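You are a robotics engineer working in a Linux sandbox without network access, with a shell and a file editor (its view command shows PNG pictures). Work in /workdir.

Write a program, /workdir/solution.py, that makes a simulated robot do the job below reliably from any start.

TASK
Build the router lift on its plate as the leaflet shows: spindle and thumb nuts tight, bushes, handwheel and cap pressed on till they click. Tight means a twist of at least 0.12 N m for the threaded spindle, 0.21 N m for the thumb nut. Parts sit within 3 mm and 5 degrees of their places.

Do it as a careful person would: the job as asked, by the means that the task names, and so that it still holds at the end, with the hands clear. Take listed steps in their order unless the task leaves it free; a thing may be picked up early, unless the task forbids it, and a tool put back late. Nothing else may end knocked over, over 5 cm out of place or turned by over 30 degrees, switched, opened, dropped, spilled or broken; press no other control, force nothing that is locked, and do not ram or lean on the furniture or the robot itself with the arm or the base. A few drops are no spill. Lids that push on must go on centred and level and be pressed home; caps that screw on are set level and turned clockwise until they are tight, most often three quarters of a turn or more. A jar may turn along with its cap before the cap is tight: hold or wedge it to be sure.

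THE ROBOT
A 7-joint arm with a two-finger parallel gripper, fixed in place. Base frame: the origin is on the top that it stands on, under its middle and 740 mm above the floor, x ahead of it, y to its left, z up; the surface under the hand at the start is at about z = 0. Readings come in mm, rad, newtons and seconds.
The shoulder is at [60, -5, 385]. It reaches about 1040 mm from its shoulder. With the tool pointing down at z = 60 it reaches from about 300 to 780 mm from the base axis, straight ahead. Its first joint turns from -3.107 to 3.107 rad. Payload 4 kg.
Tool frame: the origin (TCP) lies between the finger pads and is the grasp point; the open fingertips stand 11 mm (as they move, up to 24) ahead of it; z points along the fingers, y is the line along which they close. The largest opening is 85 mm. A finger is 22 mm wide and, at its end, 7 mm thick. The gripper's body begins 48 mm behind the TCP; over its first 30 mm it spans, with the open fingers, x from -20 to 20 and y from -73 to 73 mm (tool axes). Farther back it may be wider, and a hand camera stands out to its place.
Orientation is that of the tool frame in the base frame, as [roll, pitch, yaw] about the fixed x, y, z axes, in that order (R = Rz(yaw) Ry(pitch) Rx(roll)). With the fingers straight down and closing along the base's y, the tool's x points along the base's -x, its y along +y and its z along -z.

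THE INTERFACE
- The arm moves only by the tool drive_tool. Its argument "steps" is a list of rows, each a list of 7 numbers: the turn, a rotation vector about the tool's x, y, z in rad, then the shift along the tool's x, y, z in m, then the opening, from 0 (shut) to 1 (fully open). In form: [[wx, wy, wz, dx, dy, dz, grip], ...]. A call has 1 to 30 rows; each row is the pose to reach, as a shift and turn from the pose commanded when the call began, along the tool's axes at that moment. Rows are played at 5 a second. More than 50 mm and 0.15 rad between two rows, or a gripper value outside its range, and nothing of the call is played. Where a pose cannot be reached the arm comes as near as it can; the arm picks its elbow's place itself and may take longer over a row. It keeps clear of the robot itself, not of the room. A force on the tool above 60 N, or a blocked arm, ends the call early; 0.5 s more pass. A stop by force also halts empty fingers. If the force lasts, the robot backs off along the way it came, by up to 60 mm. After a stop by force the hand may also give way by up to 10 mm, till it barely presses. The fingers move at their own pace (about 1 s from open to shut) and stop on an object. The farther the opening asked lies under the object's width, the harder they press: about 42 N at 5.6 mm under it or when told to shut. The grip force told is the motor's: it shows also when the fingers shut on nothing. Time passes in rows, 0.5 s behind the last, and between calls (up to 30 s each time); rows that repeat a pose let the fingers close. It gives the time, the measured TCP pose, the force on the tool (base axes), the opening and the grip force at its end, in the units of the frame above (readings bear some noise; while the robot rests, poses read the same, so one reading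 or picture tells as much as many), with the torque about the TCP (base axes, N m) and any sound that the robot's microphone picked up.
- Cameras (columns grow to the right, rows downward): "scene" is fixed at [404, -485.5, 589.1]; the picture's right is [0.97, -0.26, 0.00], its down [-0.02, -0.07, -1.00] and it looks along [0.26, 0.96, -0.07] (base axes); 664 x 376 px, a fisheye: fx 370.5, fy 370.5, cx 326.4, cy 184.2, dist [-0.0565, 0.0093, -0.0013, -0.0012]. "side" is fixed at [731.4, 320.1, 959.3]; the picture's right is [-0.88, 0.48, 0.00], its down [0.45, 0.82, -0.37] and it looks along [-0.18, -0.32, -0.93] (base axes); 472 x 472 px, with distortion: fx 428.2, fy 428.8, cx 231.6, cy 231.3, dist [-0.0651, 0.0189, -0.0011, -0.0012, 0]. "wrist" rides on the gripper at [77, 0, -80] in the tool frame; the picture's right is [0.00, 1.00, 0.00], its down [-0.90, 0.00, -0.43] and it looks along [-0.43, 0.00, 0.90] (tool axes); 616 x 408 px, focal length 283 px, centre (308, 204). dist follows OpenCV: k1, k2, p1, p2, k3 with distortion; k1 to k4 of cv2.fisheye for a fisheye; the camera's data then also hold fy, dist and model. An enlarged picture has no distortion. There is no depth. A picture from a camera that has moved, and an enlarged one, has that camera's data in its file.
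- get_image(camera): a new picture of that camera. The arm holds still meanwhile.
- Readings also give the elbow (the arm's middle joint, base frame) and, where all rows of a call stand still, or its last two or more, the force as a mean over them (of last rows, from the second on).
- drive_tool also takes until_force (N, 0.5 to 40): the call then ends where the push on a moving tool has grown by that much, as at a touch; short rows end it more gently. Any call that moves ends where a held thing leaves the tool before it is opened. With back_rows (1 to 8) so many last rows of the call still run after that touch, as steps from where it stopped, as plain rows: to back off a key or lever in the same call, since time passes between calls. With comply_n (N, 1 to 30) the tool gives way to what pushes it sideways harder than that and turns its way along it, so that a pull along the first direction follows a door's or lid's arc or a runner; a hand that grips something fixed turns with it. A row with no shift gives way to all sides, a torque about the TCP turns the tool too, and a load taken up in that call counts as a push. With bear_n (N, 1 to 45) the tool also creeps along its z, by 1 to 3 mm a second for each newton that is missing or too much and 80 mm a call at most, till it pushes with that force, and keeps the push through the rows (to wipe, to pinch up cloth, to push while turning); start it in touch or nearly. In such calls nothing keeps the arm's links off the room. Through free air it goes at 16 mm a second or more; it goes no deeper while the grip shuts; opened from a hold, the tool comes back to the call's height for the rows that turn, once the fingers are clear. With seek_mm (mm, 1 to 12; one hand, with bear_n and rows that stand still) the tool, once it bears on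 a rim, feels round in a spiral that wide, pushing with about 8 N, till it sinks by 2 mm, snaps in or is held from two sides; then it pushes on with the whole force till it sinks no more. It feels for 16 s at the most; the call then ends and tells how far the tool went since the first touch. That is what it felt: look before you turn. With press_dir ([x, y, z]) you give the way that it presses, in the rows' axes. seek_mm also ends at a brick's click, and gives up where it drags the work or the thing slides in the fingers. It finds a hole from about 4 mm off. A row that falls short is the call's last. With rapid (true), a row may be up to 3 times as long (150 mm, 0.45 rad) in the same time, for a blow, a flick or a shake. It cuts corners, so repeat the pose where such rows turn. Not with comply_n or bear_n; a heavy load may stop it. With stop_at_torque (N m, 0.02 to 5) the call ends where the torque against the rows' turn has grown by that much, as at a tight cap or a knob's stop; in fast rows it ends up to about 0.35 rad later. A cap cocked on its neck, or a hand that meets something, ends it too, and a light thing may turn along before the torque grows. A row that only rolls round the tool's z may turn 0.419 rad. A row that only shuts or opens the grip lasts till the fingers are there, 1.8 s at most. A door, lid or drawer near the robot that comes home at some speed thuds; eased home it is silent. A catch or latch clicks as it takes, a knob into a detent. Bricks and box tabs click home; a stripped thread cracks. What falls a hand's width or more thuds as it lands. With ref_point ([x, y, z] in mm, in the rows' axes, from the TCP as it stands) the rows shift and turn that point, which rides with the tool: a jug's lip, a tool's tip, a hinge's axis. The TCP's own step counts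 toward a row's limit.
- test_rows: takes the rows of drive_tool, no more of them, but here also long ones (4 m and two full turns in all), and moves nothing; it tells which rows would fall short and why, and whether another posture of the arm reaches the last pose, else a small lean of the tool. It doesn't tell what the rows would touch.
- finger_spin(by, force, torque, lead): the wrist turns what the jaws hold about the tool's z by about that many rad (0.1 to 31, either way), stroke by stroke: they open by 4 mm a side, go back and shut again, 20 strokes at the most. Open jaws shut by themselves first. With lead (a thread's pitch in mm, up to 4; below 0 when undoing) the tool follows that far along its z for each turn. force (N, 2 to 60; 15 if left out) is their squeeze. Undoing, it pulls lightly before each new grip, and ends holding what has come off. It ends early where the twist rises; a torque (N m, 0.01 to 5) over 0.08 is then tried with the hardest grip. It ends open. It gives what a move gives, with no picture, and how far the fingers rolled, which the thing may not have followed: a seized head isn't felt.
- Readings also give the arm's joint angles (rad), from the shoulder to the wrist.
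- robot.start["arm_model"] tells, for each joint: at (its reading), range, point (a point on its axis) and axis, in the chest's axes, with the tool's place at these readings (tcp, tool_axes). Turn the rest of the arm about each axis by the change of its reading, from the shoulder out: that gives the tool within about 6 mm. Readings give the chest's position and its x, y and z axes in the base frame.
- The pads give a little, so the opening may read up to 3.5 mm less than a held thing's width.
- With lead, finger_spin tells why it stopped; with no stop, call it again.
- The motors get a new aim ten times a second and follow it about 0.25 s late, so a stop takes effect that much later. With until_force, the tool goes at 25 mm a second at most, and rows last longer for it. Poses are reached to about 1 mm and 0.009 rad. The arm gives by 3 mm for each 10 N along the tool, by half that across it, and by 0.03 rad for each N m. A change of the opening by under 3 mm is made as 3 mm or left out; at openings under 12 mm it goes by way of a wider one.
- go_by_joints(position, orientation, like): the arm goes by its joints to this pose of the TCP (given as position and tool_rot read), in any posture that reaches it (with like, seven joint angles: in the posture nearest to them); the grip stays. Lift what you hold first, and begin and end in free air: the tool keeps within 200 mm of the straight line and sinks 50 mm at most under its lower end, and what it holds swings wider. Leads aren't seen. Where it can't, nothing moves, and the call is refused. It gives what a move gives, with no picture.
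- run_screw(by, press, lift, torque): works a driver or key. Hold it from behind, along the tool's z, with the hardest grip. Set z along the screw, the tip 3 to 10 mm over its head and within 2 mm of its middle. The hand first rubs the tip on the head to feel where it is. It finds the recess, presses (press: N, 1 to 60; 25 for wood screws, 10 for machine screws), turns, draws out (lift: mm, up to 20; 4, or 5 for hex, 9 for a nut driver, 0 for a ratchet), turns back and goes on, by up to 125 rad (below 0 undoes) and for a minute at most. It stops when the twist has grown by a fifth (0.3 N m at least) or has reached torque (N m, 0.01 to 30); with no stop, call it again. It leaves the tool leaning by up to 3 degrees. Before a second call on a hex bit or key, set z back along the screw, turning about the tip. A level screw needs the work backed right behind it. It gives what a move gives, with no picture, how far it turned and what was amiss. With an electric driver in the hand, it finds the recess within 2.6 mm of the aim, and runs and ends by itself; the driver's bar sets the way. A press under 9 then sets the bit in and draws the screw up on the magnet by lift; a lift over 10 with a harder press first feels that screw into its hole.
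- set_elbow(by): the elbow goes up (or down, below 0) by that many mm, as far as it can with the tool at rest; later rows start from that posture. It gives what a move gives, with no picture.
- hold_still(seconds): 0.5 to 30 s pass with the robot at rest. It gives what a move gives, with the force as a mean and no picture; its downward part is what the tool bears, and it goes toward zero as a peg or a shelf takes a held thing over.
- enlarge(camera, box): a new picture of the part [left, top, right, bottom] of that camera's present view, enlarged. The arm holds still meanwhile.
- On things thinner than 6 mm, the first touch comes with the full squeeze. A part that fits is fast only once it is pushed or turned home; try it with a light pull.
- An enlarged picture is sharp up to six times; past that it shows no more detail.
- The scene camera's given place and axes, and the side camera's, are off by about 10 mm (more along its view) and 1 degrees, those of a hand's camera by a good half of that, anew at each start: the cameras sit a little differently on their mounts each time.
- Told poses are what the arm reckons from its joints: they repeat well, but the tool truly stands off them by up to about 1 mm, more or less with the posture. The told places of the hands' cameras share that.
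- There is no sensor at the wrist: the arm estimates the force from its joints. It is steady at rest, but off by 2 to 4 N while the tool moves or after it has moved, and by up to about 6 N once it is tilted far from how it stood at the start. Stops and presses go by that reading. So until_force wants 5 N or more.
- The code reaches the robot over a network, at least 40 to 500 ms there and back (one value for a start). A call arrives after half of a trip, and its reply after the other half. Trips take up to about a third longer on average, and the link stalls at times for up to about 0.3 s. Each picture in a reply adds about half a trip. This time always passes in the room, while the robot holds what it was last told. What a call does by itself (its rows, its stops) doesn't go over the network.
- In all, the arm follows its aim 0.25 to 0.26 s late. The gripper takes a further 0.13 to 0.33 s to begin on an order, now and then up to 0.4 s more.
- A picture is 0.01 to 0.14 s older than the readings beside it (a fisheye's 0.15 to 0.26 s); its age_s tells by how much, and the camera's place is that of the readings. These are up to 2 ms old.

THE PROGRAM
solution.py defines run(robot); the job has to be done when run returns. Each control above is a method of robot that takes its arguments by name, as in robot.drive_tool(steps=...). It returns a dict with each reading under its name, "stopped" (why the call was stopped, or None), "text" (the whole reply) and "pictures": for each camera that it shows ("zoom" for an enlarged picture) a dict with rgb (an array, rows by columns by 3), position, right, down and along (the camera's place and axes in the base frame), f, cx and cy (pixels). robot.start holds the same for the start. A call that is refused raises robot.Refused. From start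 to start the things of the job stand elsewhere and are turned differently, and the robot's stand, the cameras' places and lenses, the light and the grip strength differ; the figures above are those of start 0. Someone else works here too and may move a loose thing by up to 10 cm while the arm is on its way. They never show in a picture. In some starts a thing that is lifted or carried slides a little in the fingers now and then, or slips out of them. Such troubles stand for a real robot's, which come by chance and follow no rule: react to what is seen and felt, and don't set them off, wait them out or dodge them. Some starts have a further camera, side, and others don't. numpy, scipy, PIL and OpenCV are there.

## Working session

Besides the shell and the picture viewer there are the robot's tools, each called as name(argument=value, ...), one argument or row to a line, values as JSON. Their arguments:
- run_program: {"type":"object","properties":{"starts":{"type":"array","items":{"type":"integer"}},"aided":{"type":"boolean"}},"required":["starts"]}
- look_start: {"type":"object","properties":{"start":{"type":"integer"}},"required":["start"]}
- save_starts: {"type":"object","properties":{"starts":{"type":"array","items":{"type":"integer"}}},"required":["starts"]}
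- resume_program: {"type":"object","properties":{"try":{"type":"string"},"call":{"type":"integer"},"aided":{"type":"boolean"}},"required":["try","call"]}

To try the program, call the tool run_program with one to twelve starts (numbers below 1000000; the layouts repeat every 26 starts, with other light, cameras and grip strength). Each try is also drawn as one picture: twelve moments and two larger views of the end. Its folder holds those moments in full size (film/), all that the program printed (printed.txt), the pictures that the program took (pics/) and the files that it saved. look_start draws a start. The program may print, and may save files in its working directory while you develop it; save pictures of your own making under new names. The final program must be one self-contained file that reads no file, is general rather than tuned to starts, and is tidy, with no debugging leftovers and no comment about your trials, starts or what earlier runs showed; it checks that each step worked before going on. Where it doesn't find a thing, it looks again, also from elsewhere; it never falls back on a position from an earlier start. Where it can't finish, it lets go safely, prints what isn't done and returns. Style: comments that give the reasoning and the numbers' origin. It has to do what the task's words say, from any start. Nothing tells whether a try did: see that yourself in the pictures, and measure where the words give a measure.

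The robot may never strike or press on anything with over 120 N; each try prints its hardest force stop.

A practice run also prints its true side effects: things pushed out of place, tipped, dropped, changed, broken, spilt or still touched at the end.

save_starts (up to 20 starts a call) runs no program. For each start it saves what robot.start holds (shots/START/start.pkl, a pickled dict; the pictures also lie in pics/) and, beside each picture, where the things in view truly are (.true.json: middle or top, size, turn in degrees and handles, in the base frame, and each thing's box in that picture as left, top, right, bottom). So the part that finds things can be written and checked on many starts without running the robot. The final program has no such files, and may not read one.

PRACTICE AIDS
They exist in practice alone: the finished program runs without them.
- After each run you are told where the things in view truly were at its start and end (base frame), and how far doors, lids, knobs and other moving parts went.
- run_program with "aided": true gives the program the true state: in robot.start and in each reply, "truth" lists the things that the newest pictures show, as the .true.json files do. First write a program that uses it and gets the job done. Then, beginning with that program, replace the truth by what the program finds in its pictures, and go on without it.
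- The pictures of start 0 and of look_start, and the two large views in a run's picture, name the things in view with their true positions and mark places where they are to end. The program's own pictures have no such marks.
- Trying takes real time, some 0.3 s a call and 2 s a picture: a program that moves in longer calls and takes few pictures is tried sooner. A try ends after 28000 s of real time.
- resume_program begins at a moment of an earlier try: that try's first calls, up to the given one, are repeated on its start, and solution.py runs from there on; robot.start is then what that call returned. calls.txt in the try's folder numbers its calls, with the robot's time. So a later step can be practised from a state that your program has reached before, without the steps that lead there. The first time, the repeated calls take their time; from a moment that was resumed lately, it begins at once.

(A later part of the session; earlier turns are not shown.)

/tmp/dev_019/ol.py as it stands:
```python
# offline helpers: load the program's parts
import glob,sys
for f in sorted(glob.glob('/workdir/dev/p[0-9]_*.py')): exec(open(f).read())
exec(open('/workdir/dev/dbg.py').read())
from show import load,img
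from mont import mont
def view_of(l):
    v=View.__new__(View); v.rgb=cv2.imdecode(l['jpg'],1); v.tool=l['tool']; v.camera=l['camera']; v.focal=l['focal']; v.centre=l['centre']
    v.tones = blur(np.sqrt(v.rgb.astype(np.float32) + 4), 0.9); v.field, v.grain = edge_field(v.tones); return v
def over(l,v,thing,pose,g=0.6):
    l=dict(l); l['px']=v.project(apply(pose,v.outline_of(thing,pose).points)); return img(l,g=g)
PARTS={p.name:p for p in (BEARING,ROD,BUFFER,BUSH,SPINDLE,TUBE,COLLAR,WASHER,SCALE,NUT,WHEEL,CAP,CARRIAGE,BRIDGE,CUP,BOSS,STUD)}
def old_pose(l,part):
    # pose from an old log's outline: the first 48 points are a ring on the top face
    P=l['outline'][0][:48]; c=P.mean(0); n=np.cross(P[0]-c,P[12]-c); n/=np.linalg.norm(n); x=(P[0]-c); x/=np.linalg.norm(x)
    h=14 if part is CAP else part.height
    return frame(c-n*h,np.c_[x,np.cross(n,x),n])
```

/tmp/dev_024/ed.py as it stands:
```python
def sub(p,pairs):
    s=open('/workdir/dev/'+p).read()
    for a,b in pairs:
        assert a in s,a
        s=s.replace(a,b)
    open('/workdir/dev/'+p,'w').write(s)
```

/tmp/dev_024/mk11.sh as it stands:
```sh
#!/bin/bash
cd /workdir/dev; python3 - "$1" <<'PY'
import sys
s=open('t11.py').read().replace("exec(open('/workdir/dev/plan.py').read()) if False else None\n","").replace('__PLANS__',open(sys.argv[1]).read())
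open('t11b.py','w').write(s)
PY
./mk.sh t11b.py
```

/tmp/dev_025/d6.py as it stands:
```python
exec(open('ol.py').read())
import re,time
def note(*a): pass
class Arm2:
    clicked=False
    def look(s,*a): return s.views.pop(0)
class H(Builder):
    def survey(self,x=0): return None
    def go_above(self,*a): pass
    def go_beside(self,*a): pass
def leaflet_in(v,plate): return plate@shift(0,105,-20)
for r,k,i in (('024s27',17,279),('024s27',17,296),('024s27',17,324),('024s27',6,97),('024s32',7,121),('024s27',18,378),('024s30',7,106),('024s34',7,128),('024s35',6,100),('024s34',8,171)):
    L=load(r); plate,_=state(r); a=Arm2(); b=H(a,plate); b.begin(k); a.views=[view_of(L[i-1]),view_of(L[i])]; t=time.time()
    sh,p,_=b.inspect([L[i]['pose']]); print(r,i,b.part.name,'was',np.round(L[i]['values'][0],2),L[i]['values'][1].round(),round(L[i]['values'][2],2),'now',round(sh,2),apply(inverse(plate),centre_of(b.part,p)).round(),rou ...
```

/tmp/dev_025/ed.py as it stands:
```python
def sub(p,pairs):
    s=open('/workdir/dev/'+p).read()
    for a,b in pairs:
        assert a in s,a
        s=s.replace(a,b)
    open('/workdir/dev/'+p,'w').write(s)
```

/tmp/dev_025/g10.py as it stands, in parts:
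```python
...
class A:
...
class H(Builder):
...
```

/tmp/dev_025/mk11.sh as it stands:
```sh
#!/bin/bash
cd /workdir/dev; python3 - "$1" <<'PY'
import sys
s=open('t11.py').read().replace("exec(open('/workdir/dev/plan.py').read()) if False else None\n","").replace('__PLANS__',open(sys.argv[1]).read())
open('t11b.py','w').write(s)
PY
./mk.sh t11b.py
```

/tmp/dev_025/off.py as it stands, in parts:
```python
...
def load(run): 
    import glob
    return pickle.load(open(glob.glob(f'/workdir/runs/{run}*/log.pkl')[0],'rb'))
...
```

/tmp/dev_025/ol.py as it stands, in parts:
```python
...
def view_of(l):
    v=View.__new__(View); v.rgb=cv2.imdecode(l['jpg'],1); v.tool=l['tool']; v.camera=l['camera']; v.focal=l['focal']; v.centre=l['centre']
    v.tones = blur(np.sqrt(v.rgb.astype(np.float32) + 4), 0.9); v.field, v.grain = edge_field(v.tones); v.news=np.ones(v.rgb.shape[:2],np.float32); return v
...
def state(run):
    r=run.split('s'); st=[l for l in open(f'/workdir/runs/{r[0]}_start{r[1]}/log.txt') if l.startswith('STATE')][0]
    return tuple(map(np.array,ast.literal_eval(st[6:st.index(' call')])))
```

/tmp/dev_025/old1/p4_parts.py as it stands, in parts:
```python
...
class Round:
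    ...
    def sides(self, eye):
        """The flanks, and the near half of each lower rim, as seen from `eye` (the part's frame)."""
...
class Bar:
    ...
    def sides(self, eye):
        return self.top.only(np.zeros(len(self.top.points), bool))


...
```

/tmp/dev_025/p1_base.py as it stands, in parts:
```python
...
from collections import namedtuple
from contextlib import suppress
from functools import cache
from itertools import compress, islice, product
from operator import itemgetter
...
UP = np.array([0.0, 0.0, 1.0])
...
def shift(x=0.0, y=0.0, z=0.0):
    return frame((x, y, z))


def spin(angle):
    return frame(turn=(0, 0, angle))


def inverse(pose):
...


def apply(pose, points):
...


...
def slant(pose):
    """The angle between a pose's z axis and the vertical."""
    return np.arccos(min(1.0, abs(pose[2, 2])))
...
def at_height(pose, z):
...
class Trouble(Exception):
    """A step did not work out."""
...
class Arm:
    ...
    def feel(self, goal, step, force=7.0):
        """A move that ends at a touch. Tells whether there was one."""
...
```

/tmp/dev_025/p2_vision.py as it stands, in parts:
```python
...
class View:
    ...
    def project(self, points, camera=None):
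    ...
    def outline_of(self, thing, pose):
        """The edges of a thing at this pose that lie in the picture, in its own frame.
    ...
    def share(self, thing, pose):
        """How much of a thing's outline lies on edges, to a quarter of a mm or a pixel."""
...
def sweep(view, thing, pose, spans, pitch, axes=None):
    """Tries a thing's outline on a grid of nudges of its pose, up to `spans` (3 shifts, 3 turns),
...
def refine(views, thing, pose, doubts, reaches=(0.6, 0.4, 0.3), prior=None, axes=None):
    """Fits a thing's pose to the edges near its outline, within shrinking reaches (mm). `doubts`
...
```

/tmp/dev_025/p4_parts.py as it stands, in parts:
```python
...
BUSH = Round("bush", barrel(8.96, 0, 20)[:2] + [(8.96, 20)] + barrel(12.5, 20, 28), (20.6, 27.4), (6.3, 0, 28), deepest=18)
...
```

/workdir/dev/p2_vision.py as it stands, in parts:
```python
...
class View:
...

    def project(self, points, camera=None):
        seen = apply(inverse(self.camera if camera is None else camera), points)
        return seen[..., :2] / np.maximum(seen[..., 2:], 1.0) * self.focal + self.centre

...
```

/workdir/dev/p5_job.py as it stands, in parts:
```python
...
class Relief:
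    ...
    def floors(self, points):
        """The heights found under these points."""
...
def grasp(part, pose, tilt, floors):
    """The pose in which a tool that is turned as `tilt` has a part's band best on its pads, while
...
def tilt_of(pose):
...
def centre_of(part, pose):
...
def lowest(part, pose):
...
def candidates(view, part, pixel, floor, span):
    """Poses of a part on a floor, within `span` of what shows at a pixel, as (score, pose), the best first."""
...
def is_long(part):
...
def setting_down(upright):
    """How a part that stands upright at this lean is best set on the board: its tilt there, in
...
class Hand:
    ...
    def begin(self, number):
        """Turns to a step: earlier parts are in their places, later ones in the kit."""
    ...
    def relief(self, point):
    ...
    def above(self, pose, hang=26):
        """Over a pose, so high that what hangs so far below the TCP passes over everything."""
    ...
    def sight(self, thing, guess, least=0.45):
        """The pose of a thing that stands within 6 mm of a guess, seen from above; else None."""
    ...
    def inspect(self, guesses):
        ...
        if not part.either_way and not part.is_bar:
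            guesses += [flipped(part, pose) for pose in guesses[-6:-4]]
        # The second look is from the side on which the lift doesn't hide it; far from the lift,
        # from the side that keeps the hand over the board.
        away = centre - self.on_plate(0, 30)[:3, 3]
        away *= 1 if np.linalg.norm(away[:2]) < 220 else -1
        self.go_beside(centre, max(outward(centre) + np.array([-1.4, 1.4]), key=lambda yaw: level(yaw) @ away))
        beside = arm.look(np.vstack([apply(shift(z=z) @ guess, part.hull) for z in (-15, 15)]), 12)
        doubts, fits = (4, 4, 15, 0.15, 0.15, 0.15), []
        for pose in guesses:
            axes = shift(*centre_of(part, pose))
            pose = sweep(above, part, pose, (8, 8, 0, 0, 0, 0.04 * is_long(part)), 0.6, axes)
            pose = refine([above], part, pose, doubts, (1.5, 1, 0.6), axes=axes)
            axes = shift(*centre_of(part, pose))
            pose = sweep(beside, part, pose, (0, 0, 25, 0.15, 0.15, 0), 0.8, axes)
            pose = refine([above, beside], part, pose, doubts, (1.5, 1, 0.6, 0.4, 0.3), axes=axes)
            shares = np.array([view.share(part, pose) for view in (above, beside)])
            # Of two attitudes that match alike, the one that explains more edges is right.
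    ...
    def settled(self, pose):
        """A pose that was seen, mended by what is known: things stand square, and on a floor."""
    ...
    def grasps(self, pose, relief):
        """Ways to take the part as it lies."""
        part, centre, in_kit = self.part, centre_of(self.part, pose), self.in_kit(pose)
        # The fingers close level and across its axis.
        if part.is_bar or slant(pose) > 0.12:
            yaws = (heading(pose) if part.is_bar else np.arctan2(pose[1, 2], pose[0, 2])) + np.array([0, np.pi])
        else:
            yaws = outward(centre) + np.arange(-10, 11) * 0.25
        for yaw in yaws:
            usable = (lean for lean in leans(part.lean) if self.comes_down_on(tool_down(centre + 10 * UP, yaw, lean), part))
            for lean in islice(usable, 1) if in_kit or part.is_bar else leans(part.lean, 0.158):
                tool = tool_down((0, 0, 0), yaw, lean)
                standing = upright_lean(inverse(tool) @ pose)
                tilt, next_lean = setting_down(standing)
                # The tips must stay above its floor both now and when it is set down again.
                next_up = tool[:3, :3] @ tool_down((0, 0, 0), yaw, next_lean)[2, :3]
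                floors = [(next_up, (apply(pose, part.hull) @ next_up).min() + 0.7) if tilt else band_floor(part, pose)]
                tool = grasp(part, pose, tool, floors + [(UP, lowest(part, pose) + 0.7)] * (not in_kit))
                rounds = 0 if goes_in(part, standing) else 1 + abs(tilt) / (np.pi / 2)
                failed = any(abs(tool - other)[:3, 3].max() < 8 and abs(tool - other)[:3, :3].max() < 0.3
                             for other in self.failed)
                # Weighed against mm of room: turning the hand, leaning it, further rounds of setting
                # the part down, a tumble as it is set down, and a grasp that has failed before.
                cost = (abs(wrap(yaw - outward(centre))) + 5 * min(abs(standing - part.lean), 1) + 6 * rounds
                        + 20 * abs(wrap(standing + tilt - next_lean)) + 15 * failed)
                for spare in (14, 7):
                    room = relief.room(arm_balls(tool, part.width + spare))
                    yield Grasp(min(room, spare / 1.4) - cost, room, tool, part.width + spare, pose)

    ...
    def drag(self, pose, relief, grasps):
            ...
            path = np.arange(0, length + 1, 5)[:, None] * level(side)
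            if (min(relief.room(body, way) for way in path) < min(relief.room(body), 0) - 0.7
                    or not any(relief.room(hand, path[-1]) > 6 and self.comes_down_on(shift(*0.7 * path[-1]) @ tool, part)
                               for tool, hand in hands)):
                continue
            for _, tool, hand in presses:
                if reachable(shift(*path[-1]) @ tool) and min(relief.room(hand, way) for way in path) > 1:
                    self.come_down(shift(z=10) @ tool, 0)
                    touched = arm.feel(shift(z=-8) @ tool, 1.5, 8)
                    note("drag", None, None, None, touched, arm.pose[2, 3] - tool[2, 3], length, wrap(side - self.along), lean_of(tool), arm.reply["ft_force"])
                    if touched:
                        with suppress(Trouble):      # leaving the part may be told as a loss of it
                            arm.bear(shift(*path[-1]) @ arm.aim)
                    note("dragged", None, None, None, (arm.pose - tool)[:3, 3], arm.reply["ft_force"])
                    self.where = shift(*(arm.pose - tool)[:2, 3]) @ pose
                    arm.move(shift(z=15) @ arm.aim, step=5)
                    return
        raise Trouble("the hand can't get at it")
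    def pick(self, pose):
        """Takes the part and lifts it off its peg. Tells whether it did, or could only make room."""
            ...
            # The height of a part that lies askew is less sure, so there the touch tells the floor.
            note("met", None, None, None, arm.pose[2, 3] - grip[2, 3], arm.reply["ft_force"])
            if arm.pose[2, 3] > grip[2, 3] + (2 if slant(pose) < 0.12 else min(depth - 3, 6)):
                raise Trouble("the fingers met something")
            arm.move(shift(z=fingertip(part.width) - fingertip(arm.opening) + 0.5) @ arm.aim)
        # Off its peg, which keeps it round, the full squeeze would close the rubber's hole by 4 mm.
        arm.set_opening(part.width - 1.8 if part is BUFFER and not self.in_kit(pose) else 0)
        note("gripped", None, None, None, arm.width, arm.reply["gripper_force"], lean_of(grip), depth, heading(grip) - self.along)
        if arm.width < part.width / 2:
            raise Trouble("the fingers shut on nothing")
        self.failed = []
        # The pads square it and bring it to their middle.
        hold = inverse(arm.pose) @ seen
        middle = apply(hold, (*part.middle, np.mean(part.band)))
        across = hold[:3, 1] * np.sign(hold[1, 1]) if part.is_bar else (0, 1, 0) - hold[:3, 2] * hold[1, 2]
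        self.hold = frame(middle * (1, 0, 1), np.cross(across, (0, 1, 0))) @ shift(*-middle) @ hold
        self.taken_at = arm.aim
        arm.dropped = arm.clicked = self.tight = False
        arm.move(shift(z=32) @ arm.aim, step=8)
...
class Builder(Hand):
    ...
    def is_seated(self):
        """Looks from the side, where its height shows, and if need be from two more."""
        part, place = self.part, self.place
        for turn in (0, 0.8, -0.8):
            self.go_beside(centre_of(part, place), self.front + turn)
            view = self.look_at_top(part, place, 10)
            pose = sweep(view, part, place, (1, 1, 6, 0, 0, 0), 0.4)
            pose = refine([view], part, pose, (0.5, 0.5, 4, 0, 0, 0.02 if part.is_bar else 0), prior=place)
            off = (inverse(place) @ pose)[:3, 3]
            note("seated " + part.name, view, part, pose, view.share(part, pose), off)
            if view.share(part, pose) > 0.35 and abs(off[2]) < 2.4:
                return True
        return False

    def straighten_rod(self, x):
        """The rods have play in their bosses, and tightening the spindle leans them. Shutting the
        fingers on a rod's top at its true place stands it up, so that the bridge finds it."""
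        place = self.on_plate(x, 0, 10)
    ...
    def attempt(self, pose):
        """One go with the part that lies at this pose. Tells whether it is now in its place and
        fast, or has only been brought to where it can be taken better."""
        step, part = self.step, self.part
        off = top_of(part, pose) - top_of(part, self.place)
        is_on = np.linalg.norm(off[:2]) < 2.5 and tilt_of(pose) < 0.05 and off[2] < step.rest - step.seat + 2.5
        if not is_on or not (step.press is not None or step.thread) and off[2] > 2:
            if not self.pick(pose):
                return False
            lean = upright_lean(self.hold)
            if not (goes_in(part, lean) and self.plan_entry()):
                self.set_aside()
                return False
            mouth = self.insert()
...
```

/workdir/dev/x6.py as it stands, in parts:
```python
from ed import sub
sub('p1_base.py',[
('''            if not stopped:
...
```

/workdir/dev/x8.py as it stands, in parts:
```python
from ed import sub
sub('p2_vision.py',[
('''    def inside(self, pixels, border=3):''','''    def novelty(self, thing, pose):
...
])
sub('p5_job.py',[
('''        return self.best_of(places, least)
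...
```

```bash
cd /workdir/dev && cat > d10.py <<'E'
exec(open('ol.py').read())
r,i='025s58',109
L=load(r); plate,_=state(r); above,beside=view_of(L[i-1]),view_of(L[i]); part=BUSH; guess=L[107]['pose']; centre=centre_of(part,guess)
P=lambda pose: (apply(inverse(plate),centre_of(part,pose)).round(1),round(tilt_of(pose),2))
print('guess',*P(guess))
gs=[guess]+[p for s,p in candidates(above, part, above.project(centre), lowest(part, guess), 20)[:8]]
doubts=(4,4,15,.15,.15,.15)
for pose in gs:
    o=[*P(pose)]
    axes = shift(*centre_of(part, pose))
    pose = sweep(above, part, pose, (8, 8, 0, 0, 0, 0), 0.6, axes); o+=['|',*P(pose),round(above.share(part,pose),2)]
    pose = refine([above], part, pose, doubts, (1.5, 1, 0.6), axes=axes); o+=['|',*P(pose),round(above.share(part,pose),2)]
    axes = shift(*centre_of(part, pose))
    pose = sweep(beside, part, pose, (0, 0, 25, 0.15, 0.15, 0), 0.8, axes); o+=['|',*P(pose)]
    pose = refine([above, beside], part, pose, doubts, (1.5, 1, 0.6, 0.4, 0.3), axes=axes)
    print(*o,'|',*P(pose),np.round([view.share(part, pose) for view in (above, beside)],2))
E
python3 d10.py
```

```text
guess [-321.6 -216.5   14. ] 3.14
[-321.6 -216.5   14. ] 3.14 | [-322.3 -218.8   14. ] 3.14 0.84 | [-322.4 -218.8   12.9] 3.13 0.83 | [-322.4 -218.8   14.7] 3.03 | [-322.5 -218.5   14.5] 3.08 [0.53 0.36]
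[-322.3 -218.6   14. ] 3.14 | [-322.3 -218.6   14. ] 3.14 0.78 | [-322.4 -218.8   13. ] 3.13 0.82 | [-322.4 -218.8   13.9] 3.06 | [-322.5 -218.4   14.4] 3.09 [0.68 0.43]
[-323.7 -218.7   14. ] 0.0 | [-322.9 -218.6   14. ] 0.0 0.47 | [-323.2 -218.4   -0.3] 0.04 0.7 | [-323.2 -218.4   -6.3] 0.06 | [-322.7 -217.9   -5.4] 0.01 [0.42 0.45]
[-325.8 -216.5   15.7] 0.26 | [-325.4 -216.1   15.7] 0.26 0.59 | [-325.5 -216.5    4.2] 0.26 0.62 | [-325.5 -216.5   -7.8] 0.12 | [-325.4 -217.6   -8.7] 0.02 [0.54 0.48]
[-325.8 -220.8   15.7] 0.26 | [-325.4 -221.2   15.7] 0.26 0.51 | [-325.2 -221.6    3.5] 0.3 0.64 | [-325.2 -221.6   -7.1] 0.41 | [-325.7 -220.8   -8.4] 0.37 [0.53 0.3 ]
[-329.4 -217.3   16.3] 0.52 | [-328.9 -217.7   16.3] 0.52 0.48 | [-328.3 -217.7   42.9] 0.43 0.3 | [-328.3 -217.7   28.7] 0.5 | [-328.6 -217.7   27.3] 0.5 [0.48 0.14]
[-325.1 -217.2   14. ] 3.14 | [-322.8 -218.7   14. ] 3.14 0.54 | [-322.5 -218.8   12.7] 3.14 0.83 | [-322.5 -218.8   14.5] 3.03 | [-322.5 -218.5   14.5] 3.08 [0.53 0.38]
[-324.4 -217.9   16.6] 2.88 | [-325.9 -218.    16.6] 2.88 0.57 | [-325.6 -218.1   12.7] 2.91 0.63 | [-325.6 -218.1   10.9] 3.09 | [-325.1 -217.7   11.3] 3.14 [0.52 0.68]
[-328.  -214.4   16.3] 0.52 | [-327.5 -214.8   16.3] 0.52 0.46 | [-327.4 -215.8   39.8] 0.41 0.37 | [-327.4 -215.8   14.8] 0.25 | [-327.7 -216.    12.9] 0.22 [0.44 0.19]
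```

```bash
cd /workdir/runs; for d in 02[0-5]_start*; do [ -f $d/log.txt ] && awk '/^STEP/{p=$3"_"$4} /gripped/{print p, $4}' $d/log.txt; done | sed 's/_call//' | sort -k1,1 -k2,2n | awk '{a[$1]=a[$1]" "$2} END{for(k in a){n=split(a[k],v," "); printf "%s n=%d:",k,n; for(i=1;i<=n;i++) if(i<=9||i>n-3) printf " %s",v[i]; print ""}}'; cd ../dev; python3 s2.py 025
```

```text
scale_ring n=34: 25.9 29.7 29.7 38.4 38.7 38.7 38.8 38.8 38.8 40.0 40.0 55.3
hub_cap n=36: 25.6 25.6 25.7 25.7 25.7 25.7 25.7 25.7 25.7 26.1 26.1 26.1
thrust_bearing n=49: 0.0 25.1 25.1 25.1 25.1 25.1 25.2 25.2 25.2 26.0 26.0 26.0
carriage n=52: 11.1 16.8 17.1 20.4 20.4 24.0 24.3 24.9 26.1 47.7 47.7 55.2
handwheel n=29: 54.7 54.7 55.0 55.1 55.1 55.1 55.2 55.2 55.2 55.9 55.9 56.1
threaded_spindle n=49: 11.1 11.2 11.2 11.2 11.2 11.2 11.2 11.2 11.2 31.9 39.7 55.6
guide_rod n=106: 0.0 11.2 11.5 11.5 11.5 11.5 11.5 11.5 11.5 40.0 47.2 55.6
bush n=94: 0.0 11.6 11.9 11.9 11.9 11.9 18.0 23.1 23.1 24.9 24.9 25.0
pillar_washer n=56: 0.0 0.0 20.3 20.3 20.3 20.3 20.3 20.3 20.3 22.1 22.1 22.1
pillar_tube n=61: 16.5 16.5 16.6 16.6 16.6 16.7 16.8 16.8 16.8 18.0 18.0 18.1
thumb_nut n=55: 27.5 27.5 28.1 28.7 29.1 29.3 29.3 29.4 29.4 30.0 30.1 30.1
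bridge n=44: 20.4 20.5 21.6 24.0 24.1 25.9 26.0 29.6 29.9 39.6 55.3 55.4
brass_collar n=27: 23.4 23.7 23.7 23.7 23.9 23.9 23.9 23.9 24.0 24.1 24.1 24.1
rubber_buffer n=78: 36.3 38.8 39.1 39.3 39.3 39.3 39.3 39.3 39.3 40.0 40.1 40.1
52  0.2  0.4  0.5  0.9  0.7  0.3 -0.2  0.1  0.4  0.7  1.0  0.3  0.7  0.7  0.2  0.2  0.5  0.4 -0.1  0.1 | 141.1/24 178.2/38 175.3/38 | 0.6 0.5 0.3 -1.1
53  0.2  0.1  0.7  0.1  0.6  0.3 -0.7 -0.2  0.6 -0.0  0.0  0.1  0.2  0.2 -0.3  0.2  0.0  0.1 -0.2  0.1 | 141.6/23 181.3/38 175.2/38 | 0.8 0.8 0.5 -1.2
54  0.3  0.2  0.6  0.2  0.3  0.4  0.1  0.3  0.9 -0.5  0.7  0.3  0.8  0.3  0.6  0.5  0.5  0.2 -0.0  0.3 | 142.6/25 178.0/38 180.5/37 | 0.7 1.0 0.4 -0.9
55  0.5 -0.0  0.5  0.1  0.2  0.1  0.2  0.7  0.5 -0.0  1.0  0.1  0.4 -0.1  0.1 -0.1 -0.5 -0.7 -0.0 -0.2 | 140.6/23 181.0/38 178.2/38 | 0.5 0.5 0.2 -1.6
56 -0.4  0.4  0.3  0.3  0.6  0.1 -0.7 -0.3  1.0  0.3  0.2  0.4  0.3  0.1 -0.4  0.1  0.4 -0.3 -0.1  0.3 | 141.9/25 180.4/37 178.4/38 | 0.2 0.2 0.0
57 -0.5  0.2  0.8 -0.4  0.2 -0.2  0.5  0.5  0.6  0.5 -0.3  0.1  0.1  0.1 -0.3 -0.2 -0.1 -0.5 -0.1 -0.3 | 141.7/23 179.3/38 177.4/38 | 0.1 0.7 -0.2 -1.3
58  0.2  0.2  0.8  0.2  0.4  0.6 -0.8  2.6  1.3  0.5  1.9  0.7  0.8  1.0 -0.2  0.6  0.4  0.2  0.3  0.4 | 139.9/25 177.4/38 175.1/38 | -0.5 -0.1 -0.6 -2.2
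60 -0.3 -0.3  1.2 -0.3  1.5 -0.3 -0.7  0.3  0.4 -0.4  1.0  0.1  0.1 -0.4 -0.2 -0.4 -0.2 -0.5 -0.1 -0.1 | 139.3/23 176.5/38 174.4/38 | 1.1 1.4 1.3 -0.5
61  0.4  0.7 -0.5  0.9  0.6  0.1  0.6  0.0  0.3  1.4 -0.0 -0.1  0.3  0.2  0.1 -0.0 -0.0  0.6  0.2  0.0 | 140.9/25 179.2/38 179.5/38 | 0.5 0.3 -1.6 -1.7
62  0.1  0.5  0.1  0.5  0.5  0.1  2.5  1.6  1.5  1.4  0.4  0.1  0.5  0.3  0.2 -0.5  0.1  0.1 -0.2  0.2 | 141.6/23 179.7/38 179.2/38 | 0.7 0.3 -0.1 -1.7
63  0.4 -0.1  0.9  0.7  0.8  0.1 -0.9  0.2  0.5 -0.4   -    -    -    -    -    -    -    -    -    -  | 143.3/23 | 0.1 0.5
64 -0.2  0.4  0.3 -0.1 -0.1  0.2  0.1 -0.0  0.6  0.0  0.6  0.1  0.3  0.5 -0.5  0.2  0.8  0.4 -0.2  0.4 | 141.7/25 179.7/38 180.1/38 | 0.6 0.8 0.3 -1.1
```

```bash
cd /workdir/dev && cat > x9.py <<'E'
from ed import sub
sub('p1_base.py',[('from contextlib import suppress\n','from contextlib import suppress\nfrom copy import copy\n')])
sub('p2_vision.py',[('''    def project(self, points, camera=None):''','''    def shifted(self, way):
        view = copy(self)
        view.camera = shift(*way) @ self.camera
        return view

    def project(self, points, camera=None):''')])
sub('p5_job.py',[
('''        doubts, fits = (4, 4, 15, 0.15, 0.15, 0.15), []
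''','''        facing = spin(np.arctan2(*(beside.camera - above.camera)[1::-1, 3]))
        floor = min(self.relief(centre).floors(apply(guess, part.hull))[0], self.board)
        doubts, fits = (4, 4, 15, 0.15, 0.15, 0.15), []
'''),
('''            axes = shift(*centre_of(part, pose))
            pose = sweep(beside, part, pose, (0, 0, 25, 0.15, 0.15, 0), 0.8, axes)
            pose = refine([above, beside], part, pose, doubts, (1.5, 1, 0.6, 0.4, 0.3), axes=axes)
            shares = np.array([view.share(part, pose) for view in (above, beside)])
            # Of two attitudes that match alike, the one that explains more edges is right.
            sizes = [np.sqrt(len(view.outline_of(part, pose).points)) for view in (above, beside)]
''','''            # The arm stands off its told poses by up to 1 mm, so the looks may disagree sideways.
            axes = shift(*centre_of(part, pose)) @ facing
            pose = sweep(beside, part, pose, (0, 1.5, 25, 0.15, 0.15, 0), 0.8, axes)
            back = -axes[:3, 1] * apply(inverse(axes), centre_of(part, pose))[1]
            views = [above, beside.shifted(back)]
            pose = refine(views, part, shift(*back) @ pose, doubts, (1.5, 1, 0.6, 0.4, 0.3), axes=axes)
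            shares = np.array([view.share(part, pose) for view in views]) * (lowest(part, pose) > floor - 7)
            # Of two attitudes that match alike, the one that explains more edges is right.
            sizes = [np.sqrt(len(view.outline_of(part, pose).points)) for view in views]
'''),
('''        for yaw in yaws:
            usable =''','''        # A long part that lies may also be taken lower down, but only to be laid in the open.
        slides = (0, -40) if is_long(part) and slant(pose) > 0.5 else (0,)
        for yaw, slide in product(yaws, slides):
            usable ='''),
('''                tilt, next_lean = setting_down(standing)
''','''                tilt, next_lean = setting_down(standing)
                if slide and not tilt:
                    continue
'''),
('''                tool = grasp(part, pose, tool, floors + [(UP, lowest(part, pose) + 0.7)] * (not in_kit))
''','''                floors += [] if in_kit else [(UP, lowest(part, pose) + 0.7)]
                tool = grasp(part, pose @ shift(z=slide), tool, floors)
'''),
('''                    touched = arm.feel(shift(z=-8) @ tool, 1.5, 8)
''','''                    touched = arm.feel(shift(z=centre_of(part, pose)[2] - top[2] - 3) @ tool, 1.5, 8)
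'''),
('''        if arm.width < part.width / 2:
            raise Trouble("the fingers shut on nothing")
''','''        if abs(arm.width - part.width) > 5:      # the pads give by up to 3.5 mm
            raise Trouble("the fingers haven't got it by its band")
'''),
('''        """Looks from the side, where its height shows, and if need be from two more."""
        part, place = self.part, self.place
        for turn in (0, 0.8, -0.8):
''','''        """Looks from the side, where its height shows, and if need be from more sides."""
        part, place = self.part, self.place
        for turn in (0, 0.4, -0.8, 0.8):
'''),
('''            if view.share(part, pose) > 0.35 and abs(off[2]) < 2.4:
                return True
''','''            if view.share(part, pose) > 0.35 and abs(off[2]) < 2.4:
                return True
            if not turn:
                # The plate has 3 mm of play in its fixture, and from the side a shift passes for height.
                seen = self.sight(part, place, 0.35)
                place = place if seen is None else at_height(seen, place[2, 3])
'''),
('np.linalg.norm(off[:2]) < 2.5 and tilt_of','np.linalg.norm(off[:2]) < 4 and tilt_of'),
])
E
python3 x9.py; sed -i "s/for r,k,i in (/for r,k,i in (('025s58',7,109),('025s58',7,135),('025s58',7,141),('025s63',10,134),('025s63',10,136),('025s63',10,146),('025s58',7,111),('025s62',6,108),/; s/b.inspect(\[L\[i\]\['pose'\]\])/b.inspect([L[107]['pose'] if i==109 else L[i]['pose']])/" d6.py; python3 d6.py; cat g10.py
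```

```text
025s58 109 bush was 1.0 [-325. -218.   -8.] 0.03 now 1.52 [-322. -219.   15.] 3.14 2
025s58 135 bush was 1.22 [-325. -218.   11.] 3.12 now 1.5 [-322. -219.   15.] 3.14 2
025s58 141 bush was 1.51 [   2. -217.   11.] 1.43 now 1.67 [   2. -216.   11.] 1.43 2
025s63 134 pillar tube was 1.08 [128.  66.  12.] 1.77 now 1.23 [128.  66.  13.] 1.37 2
025s63 136 pillar tube was 0.73 [ 88.  52. 125.] 1.57 now 0.61 [97. 57. 85.] 1.65 4
025s63 146 pillar tube was 1.02 [ 65.  55. 117.] 1.47 now 0.73 [ 61.  72. 151.] 1.62 4
025s58 111 bush was 0.51 [ -69. -127.   25.] 1.69 now 0.58 [ -78. -117.   14.] 2.05 2
025s62 108 bush was 0.64 [-21.  56.  66.] 1.66 now 0.53 [-10.  53.  75.] 1.19 2
024s27 279 thumb nut was 1.31 [149.  54.   2.] 0.01 now 1.34 [150.  53.   7.] 3.13 2
024s27 296 thumb nut was 1.46 [105.   1. 134.] 0.01 now 1.54 [106.   0. 138.] 3.11 2
024s27 324 thumb nut was 1.24 [   8. -215.    2.] 0.01 now 1.37 [   8. -216.    7.] 3.12 1
024s27 97 bush was 1.65 [-231. -121.   15.] 3.14 now 1.65 [-231. -121.   15.] 3.14 2
024s32 121 bush was 1.85 [-224. -130.   14.] 0.0 now 1.84 [-224. -130.   14.] 0.0 2
024s27 378 handwheel was 1.39 [ 156. -101.   19.] 0.87 now 1.37 [ 156. -102.   19.] 0.87 3
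024s30 106 bush was 1.56 [-331. -161.   11.] 1.44 now 1.55 [-331. -161.   11.] 1.44 2
024s34 128 bush was 1.21 [-315. -175.   20.] 0.62 now 1.81 [-315. -176.   19.] 0.61 2
024s35 100 bush was 1.51 [-186. -204.   14.] 0.01 now 1.68 [-186. -205.   14.] 0.01 2
024s34 171 threaded spindle was 0.67 [  -1. -212.    1.] 1.55 now 0.64 [  -1. -214.    5.] 1.59 5
exec(open('ol.py').read())
import time
def note(tag,*a):
    if tag in('drag','plan','grasps'): print('   ',tag,[round(float(x),2) for x in a[3:]])
class Stop(Exception): pass
class A:
    clicked=False; reply={'ft_force':0}
    def feel(s,g,*a): s.pose=s.aim=g; return True
    def move(s,*a,**k): pass
    def bear(s,g): s.pose=s.aim=g
class H(Builder):
    def survey(self,x=0): return None
    def come_down(self,ready,opening):
        self.arm.aim=self.arm.pose=ready
        print('    come down', apply(inverse(self.plate),ready[:3,3]).round(0),'yaw',np.degrees(wrap(heading(ready)-self.along)).round(),'lean',lean_of(ready).round(2),'open',opening)
        if opening: raise Stop
def leaflet_in(v,plate): return plate@shift(LF[0],LF[1],-20)@spin(np.radians(LF[2]))
cases=[(7,(-331,-160),1.44,0.8,0,None),(7,(-331,-160),1.44,1.5,0,None),(11,(-3,-136),0,0,8,None),(4,(-370,-200),1.2,0.9,0,None),(16,(-360,-200),3.14,0.9,0,None),(17,(168.4,-4.8),0,0,0,None),(15,(65.5,-61),0,0,10,None),(9,(9,101),1.571,0.2,-20,(-141,122,-1.4)),(8,(-56,120),1.571,0.0,-20,(75,143,0)),
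 (2,(102,56),1.571,0.5,0,None),(0,(-113,140),1.571,0.3,-20,(-13,151,-9.3)),(18,(265,-160),0.9,1,0,None),(16,(200,-60),np.pi,0,0,None),(7,(0,-215),1.571,0,0,None),(19,(0,95),np.pi,0,-20,None),
 (13,(150,-20),0,0,0,None),(13,(90,-60),0,0,10,None),(12,(-100,-60),1.571,1,10,None),(6,(-110,-80),1.571,2,10,None),(16,(-135,20),0,0,0,None),(3,(-100,-40),0,0,10,None)]
for k,xy,tilt,az,fl,lf in cases:
    LF=lf or (0,130,0)
    b=H(A(),frame((541,18,20),(0,0,np.radians(135))))
    b.begin(k); p=spin(az)@frame(turn=(0,tilt,0)); p=b.on_plate(*xy)@shift(*-centre_of(b.part,p))@p; p=shift(z=b.board+fl-lowest(b.part,p))@p
    print(b.part.name,k,xy,tilt)
    for _ in range(3):
        t=time.time()
        try:
            b.pick(p); p=b.where; print('    ->',apply(inverse(b.plate),centre_of(b.part,p)).round(0),round(time.time()-t,1),'s')
        except Stop: print('    ok',round(time.time()-t,1),'s'); break
        except Trouble as e: print('    TROUBLE',e,round(time.time()-t,1),'s'); break
```

```bash
cd /workdir/dev && python3 g10.py 2>&1 | cut -c1-110; cat > g12.py <<'E'
src=open('g10.py').read(); exec(src[:src.index('def leaflet_in')])
L=load('025s63'); plate,_=state('025s63'); lf=L[125]['pose']
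def leaflet_in(v,plate): return lf
b=H(A(),plate); b.begin(10); p=b.settled(L[134]['pose'])
try: b.pick(p)
except Stop: print('ok')
E
python3 g12.py
```

```text
bush 7 (-331, -160) 1.44
    grasps [40.0, 2.0, 4.38]
    plan [4.38, 14.0, -2.34, 0.79, 24.72]
    come down [-311. -140.   70.] yaw -134.0 lean 0.79 open 39.0
    ok 0.2 s
bush 7 (-331, -160) 1.44
    grasps [40.0, 4.0, 18.11]
    plan [18.11, 14.0, -1.64, 0.95, 24.81]
    come down [-329. -131.   69.] yaw -94.0 lean 0.95 open 39.0
    ok 0.3 s
bridge 11 (-3, -136) 0
    grasps [4.0, 0.0, -9.38]
    come down [  -3. -136.   52.] yaw -135.0 lean 0.0 open 0
    drag [1.0, -8.0, 30.0, -2.36, 0.0, 0.0]
    -> [ -24. -157.   13.] 1.0 s
    grasps [4.0, 4.0, 12.62]
    plan [9.12, 14.0, 3.14, -0.0, 8.0]
    come down [ -24. -157.   62.] yaw 180.0 lean -0.0 open 46
    ok 0.3 s
rubber buffer 4 (-370, -200) 1.2
    grasps [40.0, 1.0, 23.88]
    plan [1.88, 7.0, -2.24, 0.63, 32.2]
    come down [-358. -185.   84.] yaw -128.0 lean 0.63 open 46.84
    ok 0.2 s
thumb nut 16 (-360, -200) 3.14
    grasps [420.0, 20.0, 33.38]
    plan [12.62, 14.0, -2.46, 0.95, 13.3]
    come down [-350. -192.   57.] yaw -141.0 lean 0.95 open 43.3
    ok 2.1 s
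thumb nut 17 (168.4, -4.8) 0
    grasps [420.0, 18.0, 4.38]
    plan [1.88, 7.0, -0.49, -0.16, 9.99]
    come down [171.  -6.  59.] yaw -28.0 lean -0.16 open 36.3
    ok 1.6 s
scale ring 15 (65.5, -61) 0
    grasps [420.0, 4.0, 6.88]
    plan [3.87, 7.0, 2.65, 0.79, 6.95]
    come down [ 74. -65.  63.] yaw 152.0 lean 0.79 open 46.9
    ok 1.5 s
pillar tube 9 (9, 101) 1.571
    grasps [152.0, 0.0, -4.12]
    come down [  9. 101.  32.] yaw -135.0 lean 0.0 open 0
    drag [1.0, -11.97, 45.0, 0.0, 0.0, 0.0]
    -> [ 54. 101. -11.] 0.8 s
    grasps [152.0, 2.0, 9.12]
    plan [1.88, 7.0, -2.94, 0.16, 16.16]
    come down [ 99. 110.  44.] yaw -169.0 lean 0.16 open 24.92
    ok 0.7 s
threaded spindle 8 (-56, 120) 1.571
    grasps [76.0, 34.0, 5.62]
    plan [5.62, 7.0, 3.14, 0.0, 11.17]
    come down [-44. 120.  36.] yaw 180.0 lean 0.0 open 18.939999999999998
    ok 0.5 s
guide rod 2 (102, 56) 1.571
    grasps [152.0, 20.0, 15.61]
    plan [11.61, 14.0, -2.64, 0.0, 11.2]
    come down [143.  78.  57.] yaw -151.0 lean 0.0 open 25.98
    ok 0.8 s
thrust bearing 0 (-113, 140) 1.571
    grasps [80.0, 14.0, 10.36]
    plan [6.38, 7.0, -2.84, -0.31, 21.55]
    come down [-121.  138.   52.] yaw -163.0 lean -0.31 open 32.9
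    ok 0.5 s
handwheel 18 (265, -160) 0.9
    grasps [40.0, 30.0, 49.38]
    plan [49.38, 14.0, -2.14, 0.95, 38.33]
    come down [ 275. -144.   93.] yaw -123.0 lean 0.95 open 69.9
    ok 0.3 s
thumb nut 16 (200, -60) 3.141592653589793
    grasps [420.0, 103.0, 20.62]
    plan [16.11, 14.0, 1.91, 0.79, 13.27]
    come down [203. -69.  59.] yaw 110.0 lean 0.79 open 43.3
    ok 1.6 s
bush 7 (0, -215) 1.571
    grasps [40.0, 30.0, 23.88]
    plan [11.62, 14.0, -3.14, 0.95, 24.16]
    come down [  30. -215.   68.] yaw -180.0 lean 0.95 open 39.0
    ok 0.3 s
hub cap 19 (0, 95) 3.141592653589793
    grasps [420.0, 0.0, -5.44]
    come down [ 3. 94. 29.] yaw 157.0 lean -0.3 open 0
    drag [1.0, -11.0, 165.0, 0.0, -0.3, 0.0]
    -> [165.  95. -15.] 2.6 s
    grasps [420.0, 10.0, 6.38]
    plan [6.38, 14.0, -1.63, 0.0, 12.27]
    come down [165.  95.  37.] yaw -94.0 lean 0.0 open 39.96
    ok 1.5 s
pillar washer 13 (150, -20) 0
    grasps [420.0, 0.0, 2.12]
    come down [157. -32.  37.] yaw 90.0 lean 0.9 open 0
    drag [1.0, -4.5, 15.0, -1.18, 0.9, 0.0]
    -> [156. -34.   2.] 2.1 s
    grasps [420.0, 5.0, 7.38]
    plan [7.38, 14.0, 3.04, 0.63, 2.27]
    come down [162. -34.  49.] yaw 174.0 lean 0.63 open 35.9
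    ok 1.6 s
pillar washer 13 (90, -60) 0
    grasps [420.0, 47.0, 23.61]
    plan [10.36, 14.0, 2.44, 0.63, 2.27]
    come down [ 95. -64.  59.] yaw 140.0 lean 0.63 open 35.9
    ok 1.6 s
brass collar 12 (-100, -60) 1.571
    grasps [40.0, 4.0, 24.86]
    plan [14.61, 14.0, -2.14, -0.31, 20.58]
    come down [-100.  -60.   80.] yaw -123.0 lean -0.31 open 37.9
    ok 0.4 s
bush 6 (-110, -80) 1.571
    grasps [40.0, 22.0, 22.09]
    plan [16.12, 14.0, -1.14, 0.0, 18.0]
    come down [-114.  -71.   79.] yaw -65.0 lean 0.0 open 39.0
    ok 0.4 s
thumb nut 16 (-135, 20) 0
    grasps [420.0, 4.0, 3.87]
    plan [2.88, 14.0, 2.77, -0.31, 9.99]
    come down [-138.   21.   60.] yaw 158.0 lean -0.31 open 43.3
    ok 1.6 s
rubber buffer 3 (-100, -40) 0
    grasps [420.0, 37.0, 13.86]
    plan [10.62, 14.0, -2.15, -0.31, 6.98]
    come down [-100.  -40.   63.] yaw -123.0 lean -0.31 open 53.84
    ok 1.8 s
    grasps [152.0, 4.0, 7.38]
    plan [1.12, 14.0, -2.19, 0.0, 25.43]
    come down [130.  68.  76.] yaw -125.0 lean 0.0 open 31.92
ok
```

```bash
cd /workdir/dev && python3 - <<'E'
from ed import sub
sub('p5_job.py',[('if is_long(part) and slant(pose) > 0.5 else (0,)','if part.height > 100 and slant(pose) > 0.5 else (0,)')])
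E
cat > pl3.txt <<'E'
{78:dict(carry=(10,16),lift=(3,)),
 79:dict(carry=(6,13),lift=(17,)),
 80:dict(carry=(9,18),lift=(7,)),
 81:dict(carry=(4,15),lift=(12,)),
 82:dict(carry=(8,19),lift=(14,)),
 83:dict(carry=(2,12),lift=(16,)),
 84:dict(carry=(11,17),lift=(0,)),
 86:dict(carry=(7,14),lift=(10,)),
 87:dict(carry=(1,16),lift=(15,)),
 88:dict(carry=(5,18),lift=(19,)),
 89:dict(carry=(3,10),lift=(18,)),
 90:dict(carry=(0,17),lift=(8,))}
E
./mk11.sh pl3.txt; rm -rf /tmp/dev_026; cp -r /workdir/dev /tmp/dev_026
```

```text
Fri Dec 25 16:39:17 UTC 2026
```

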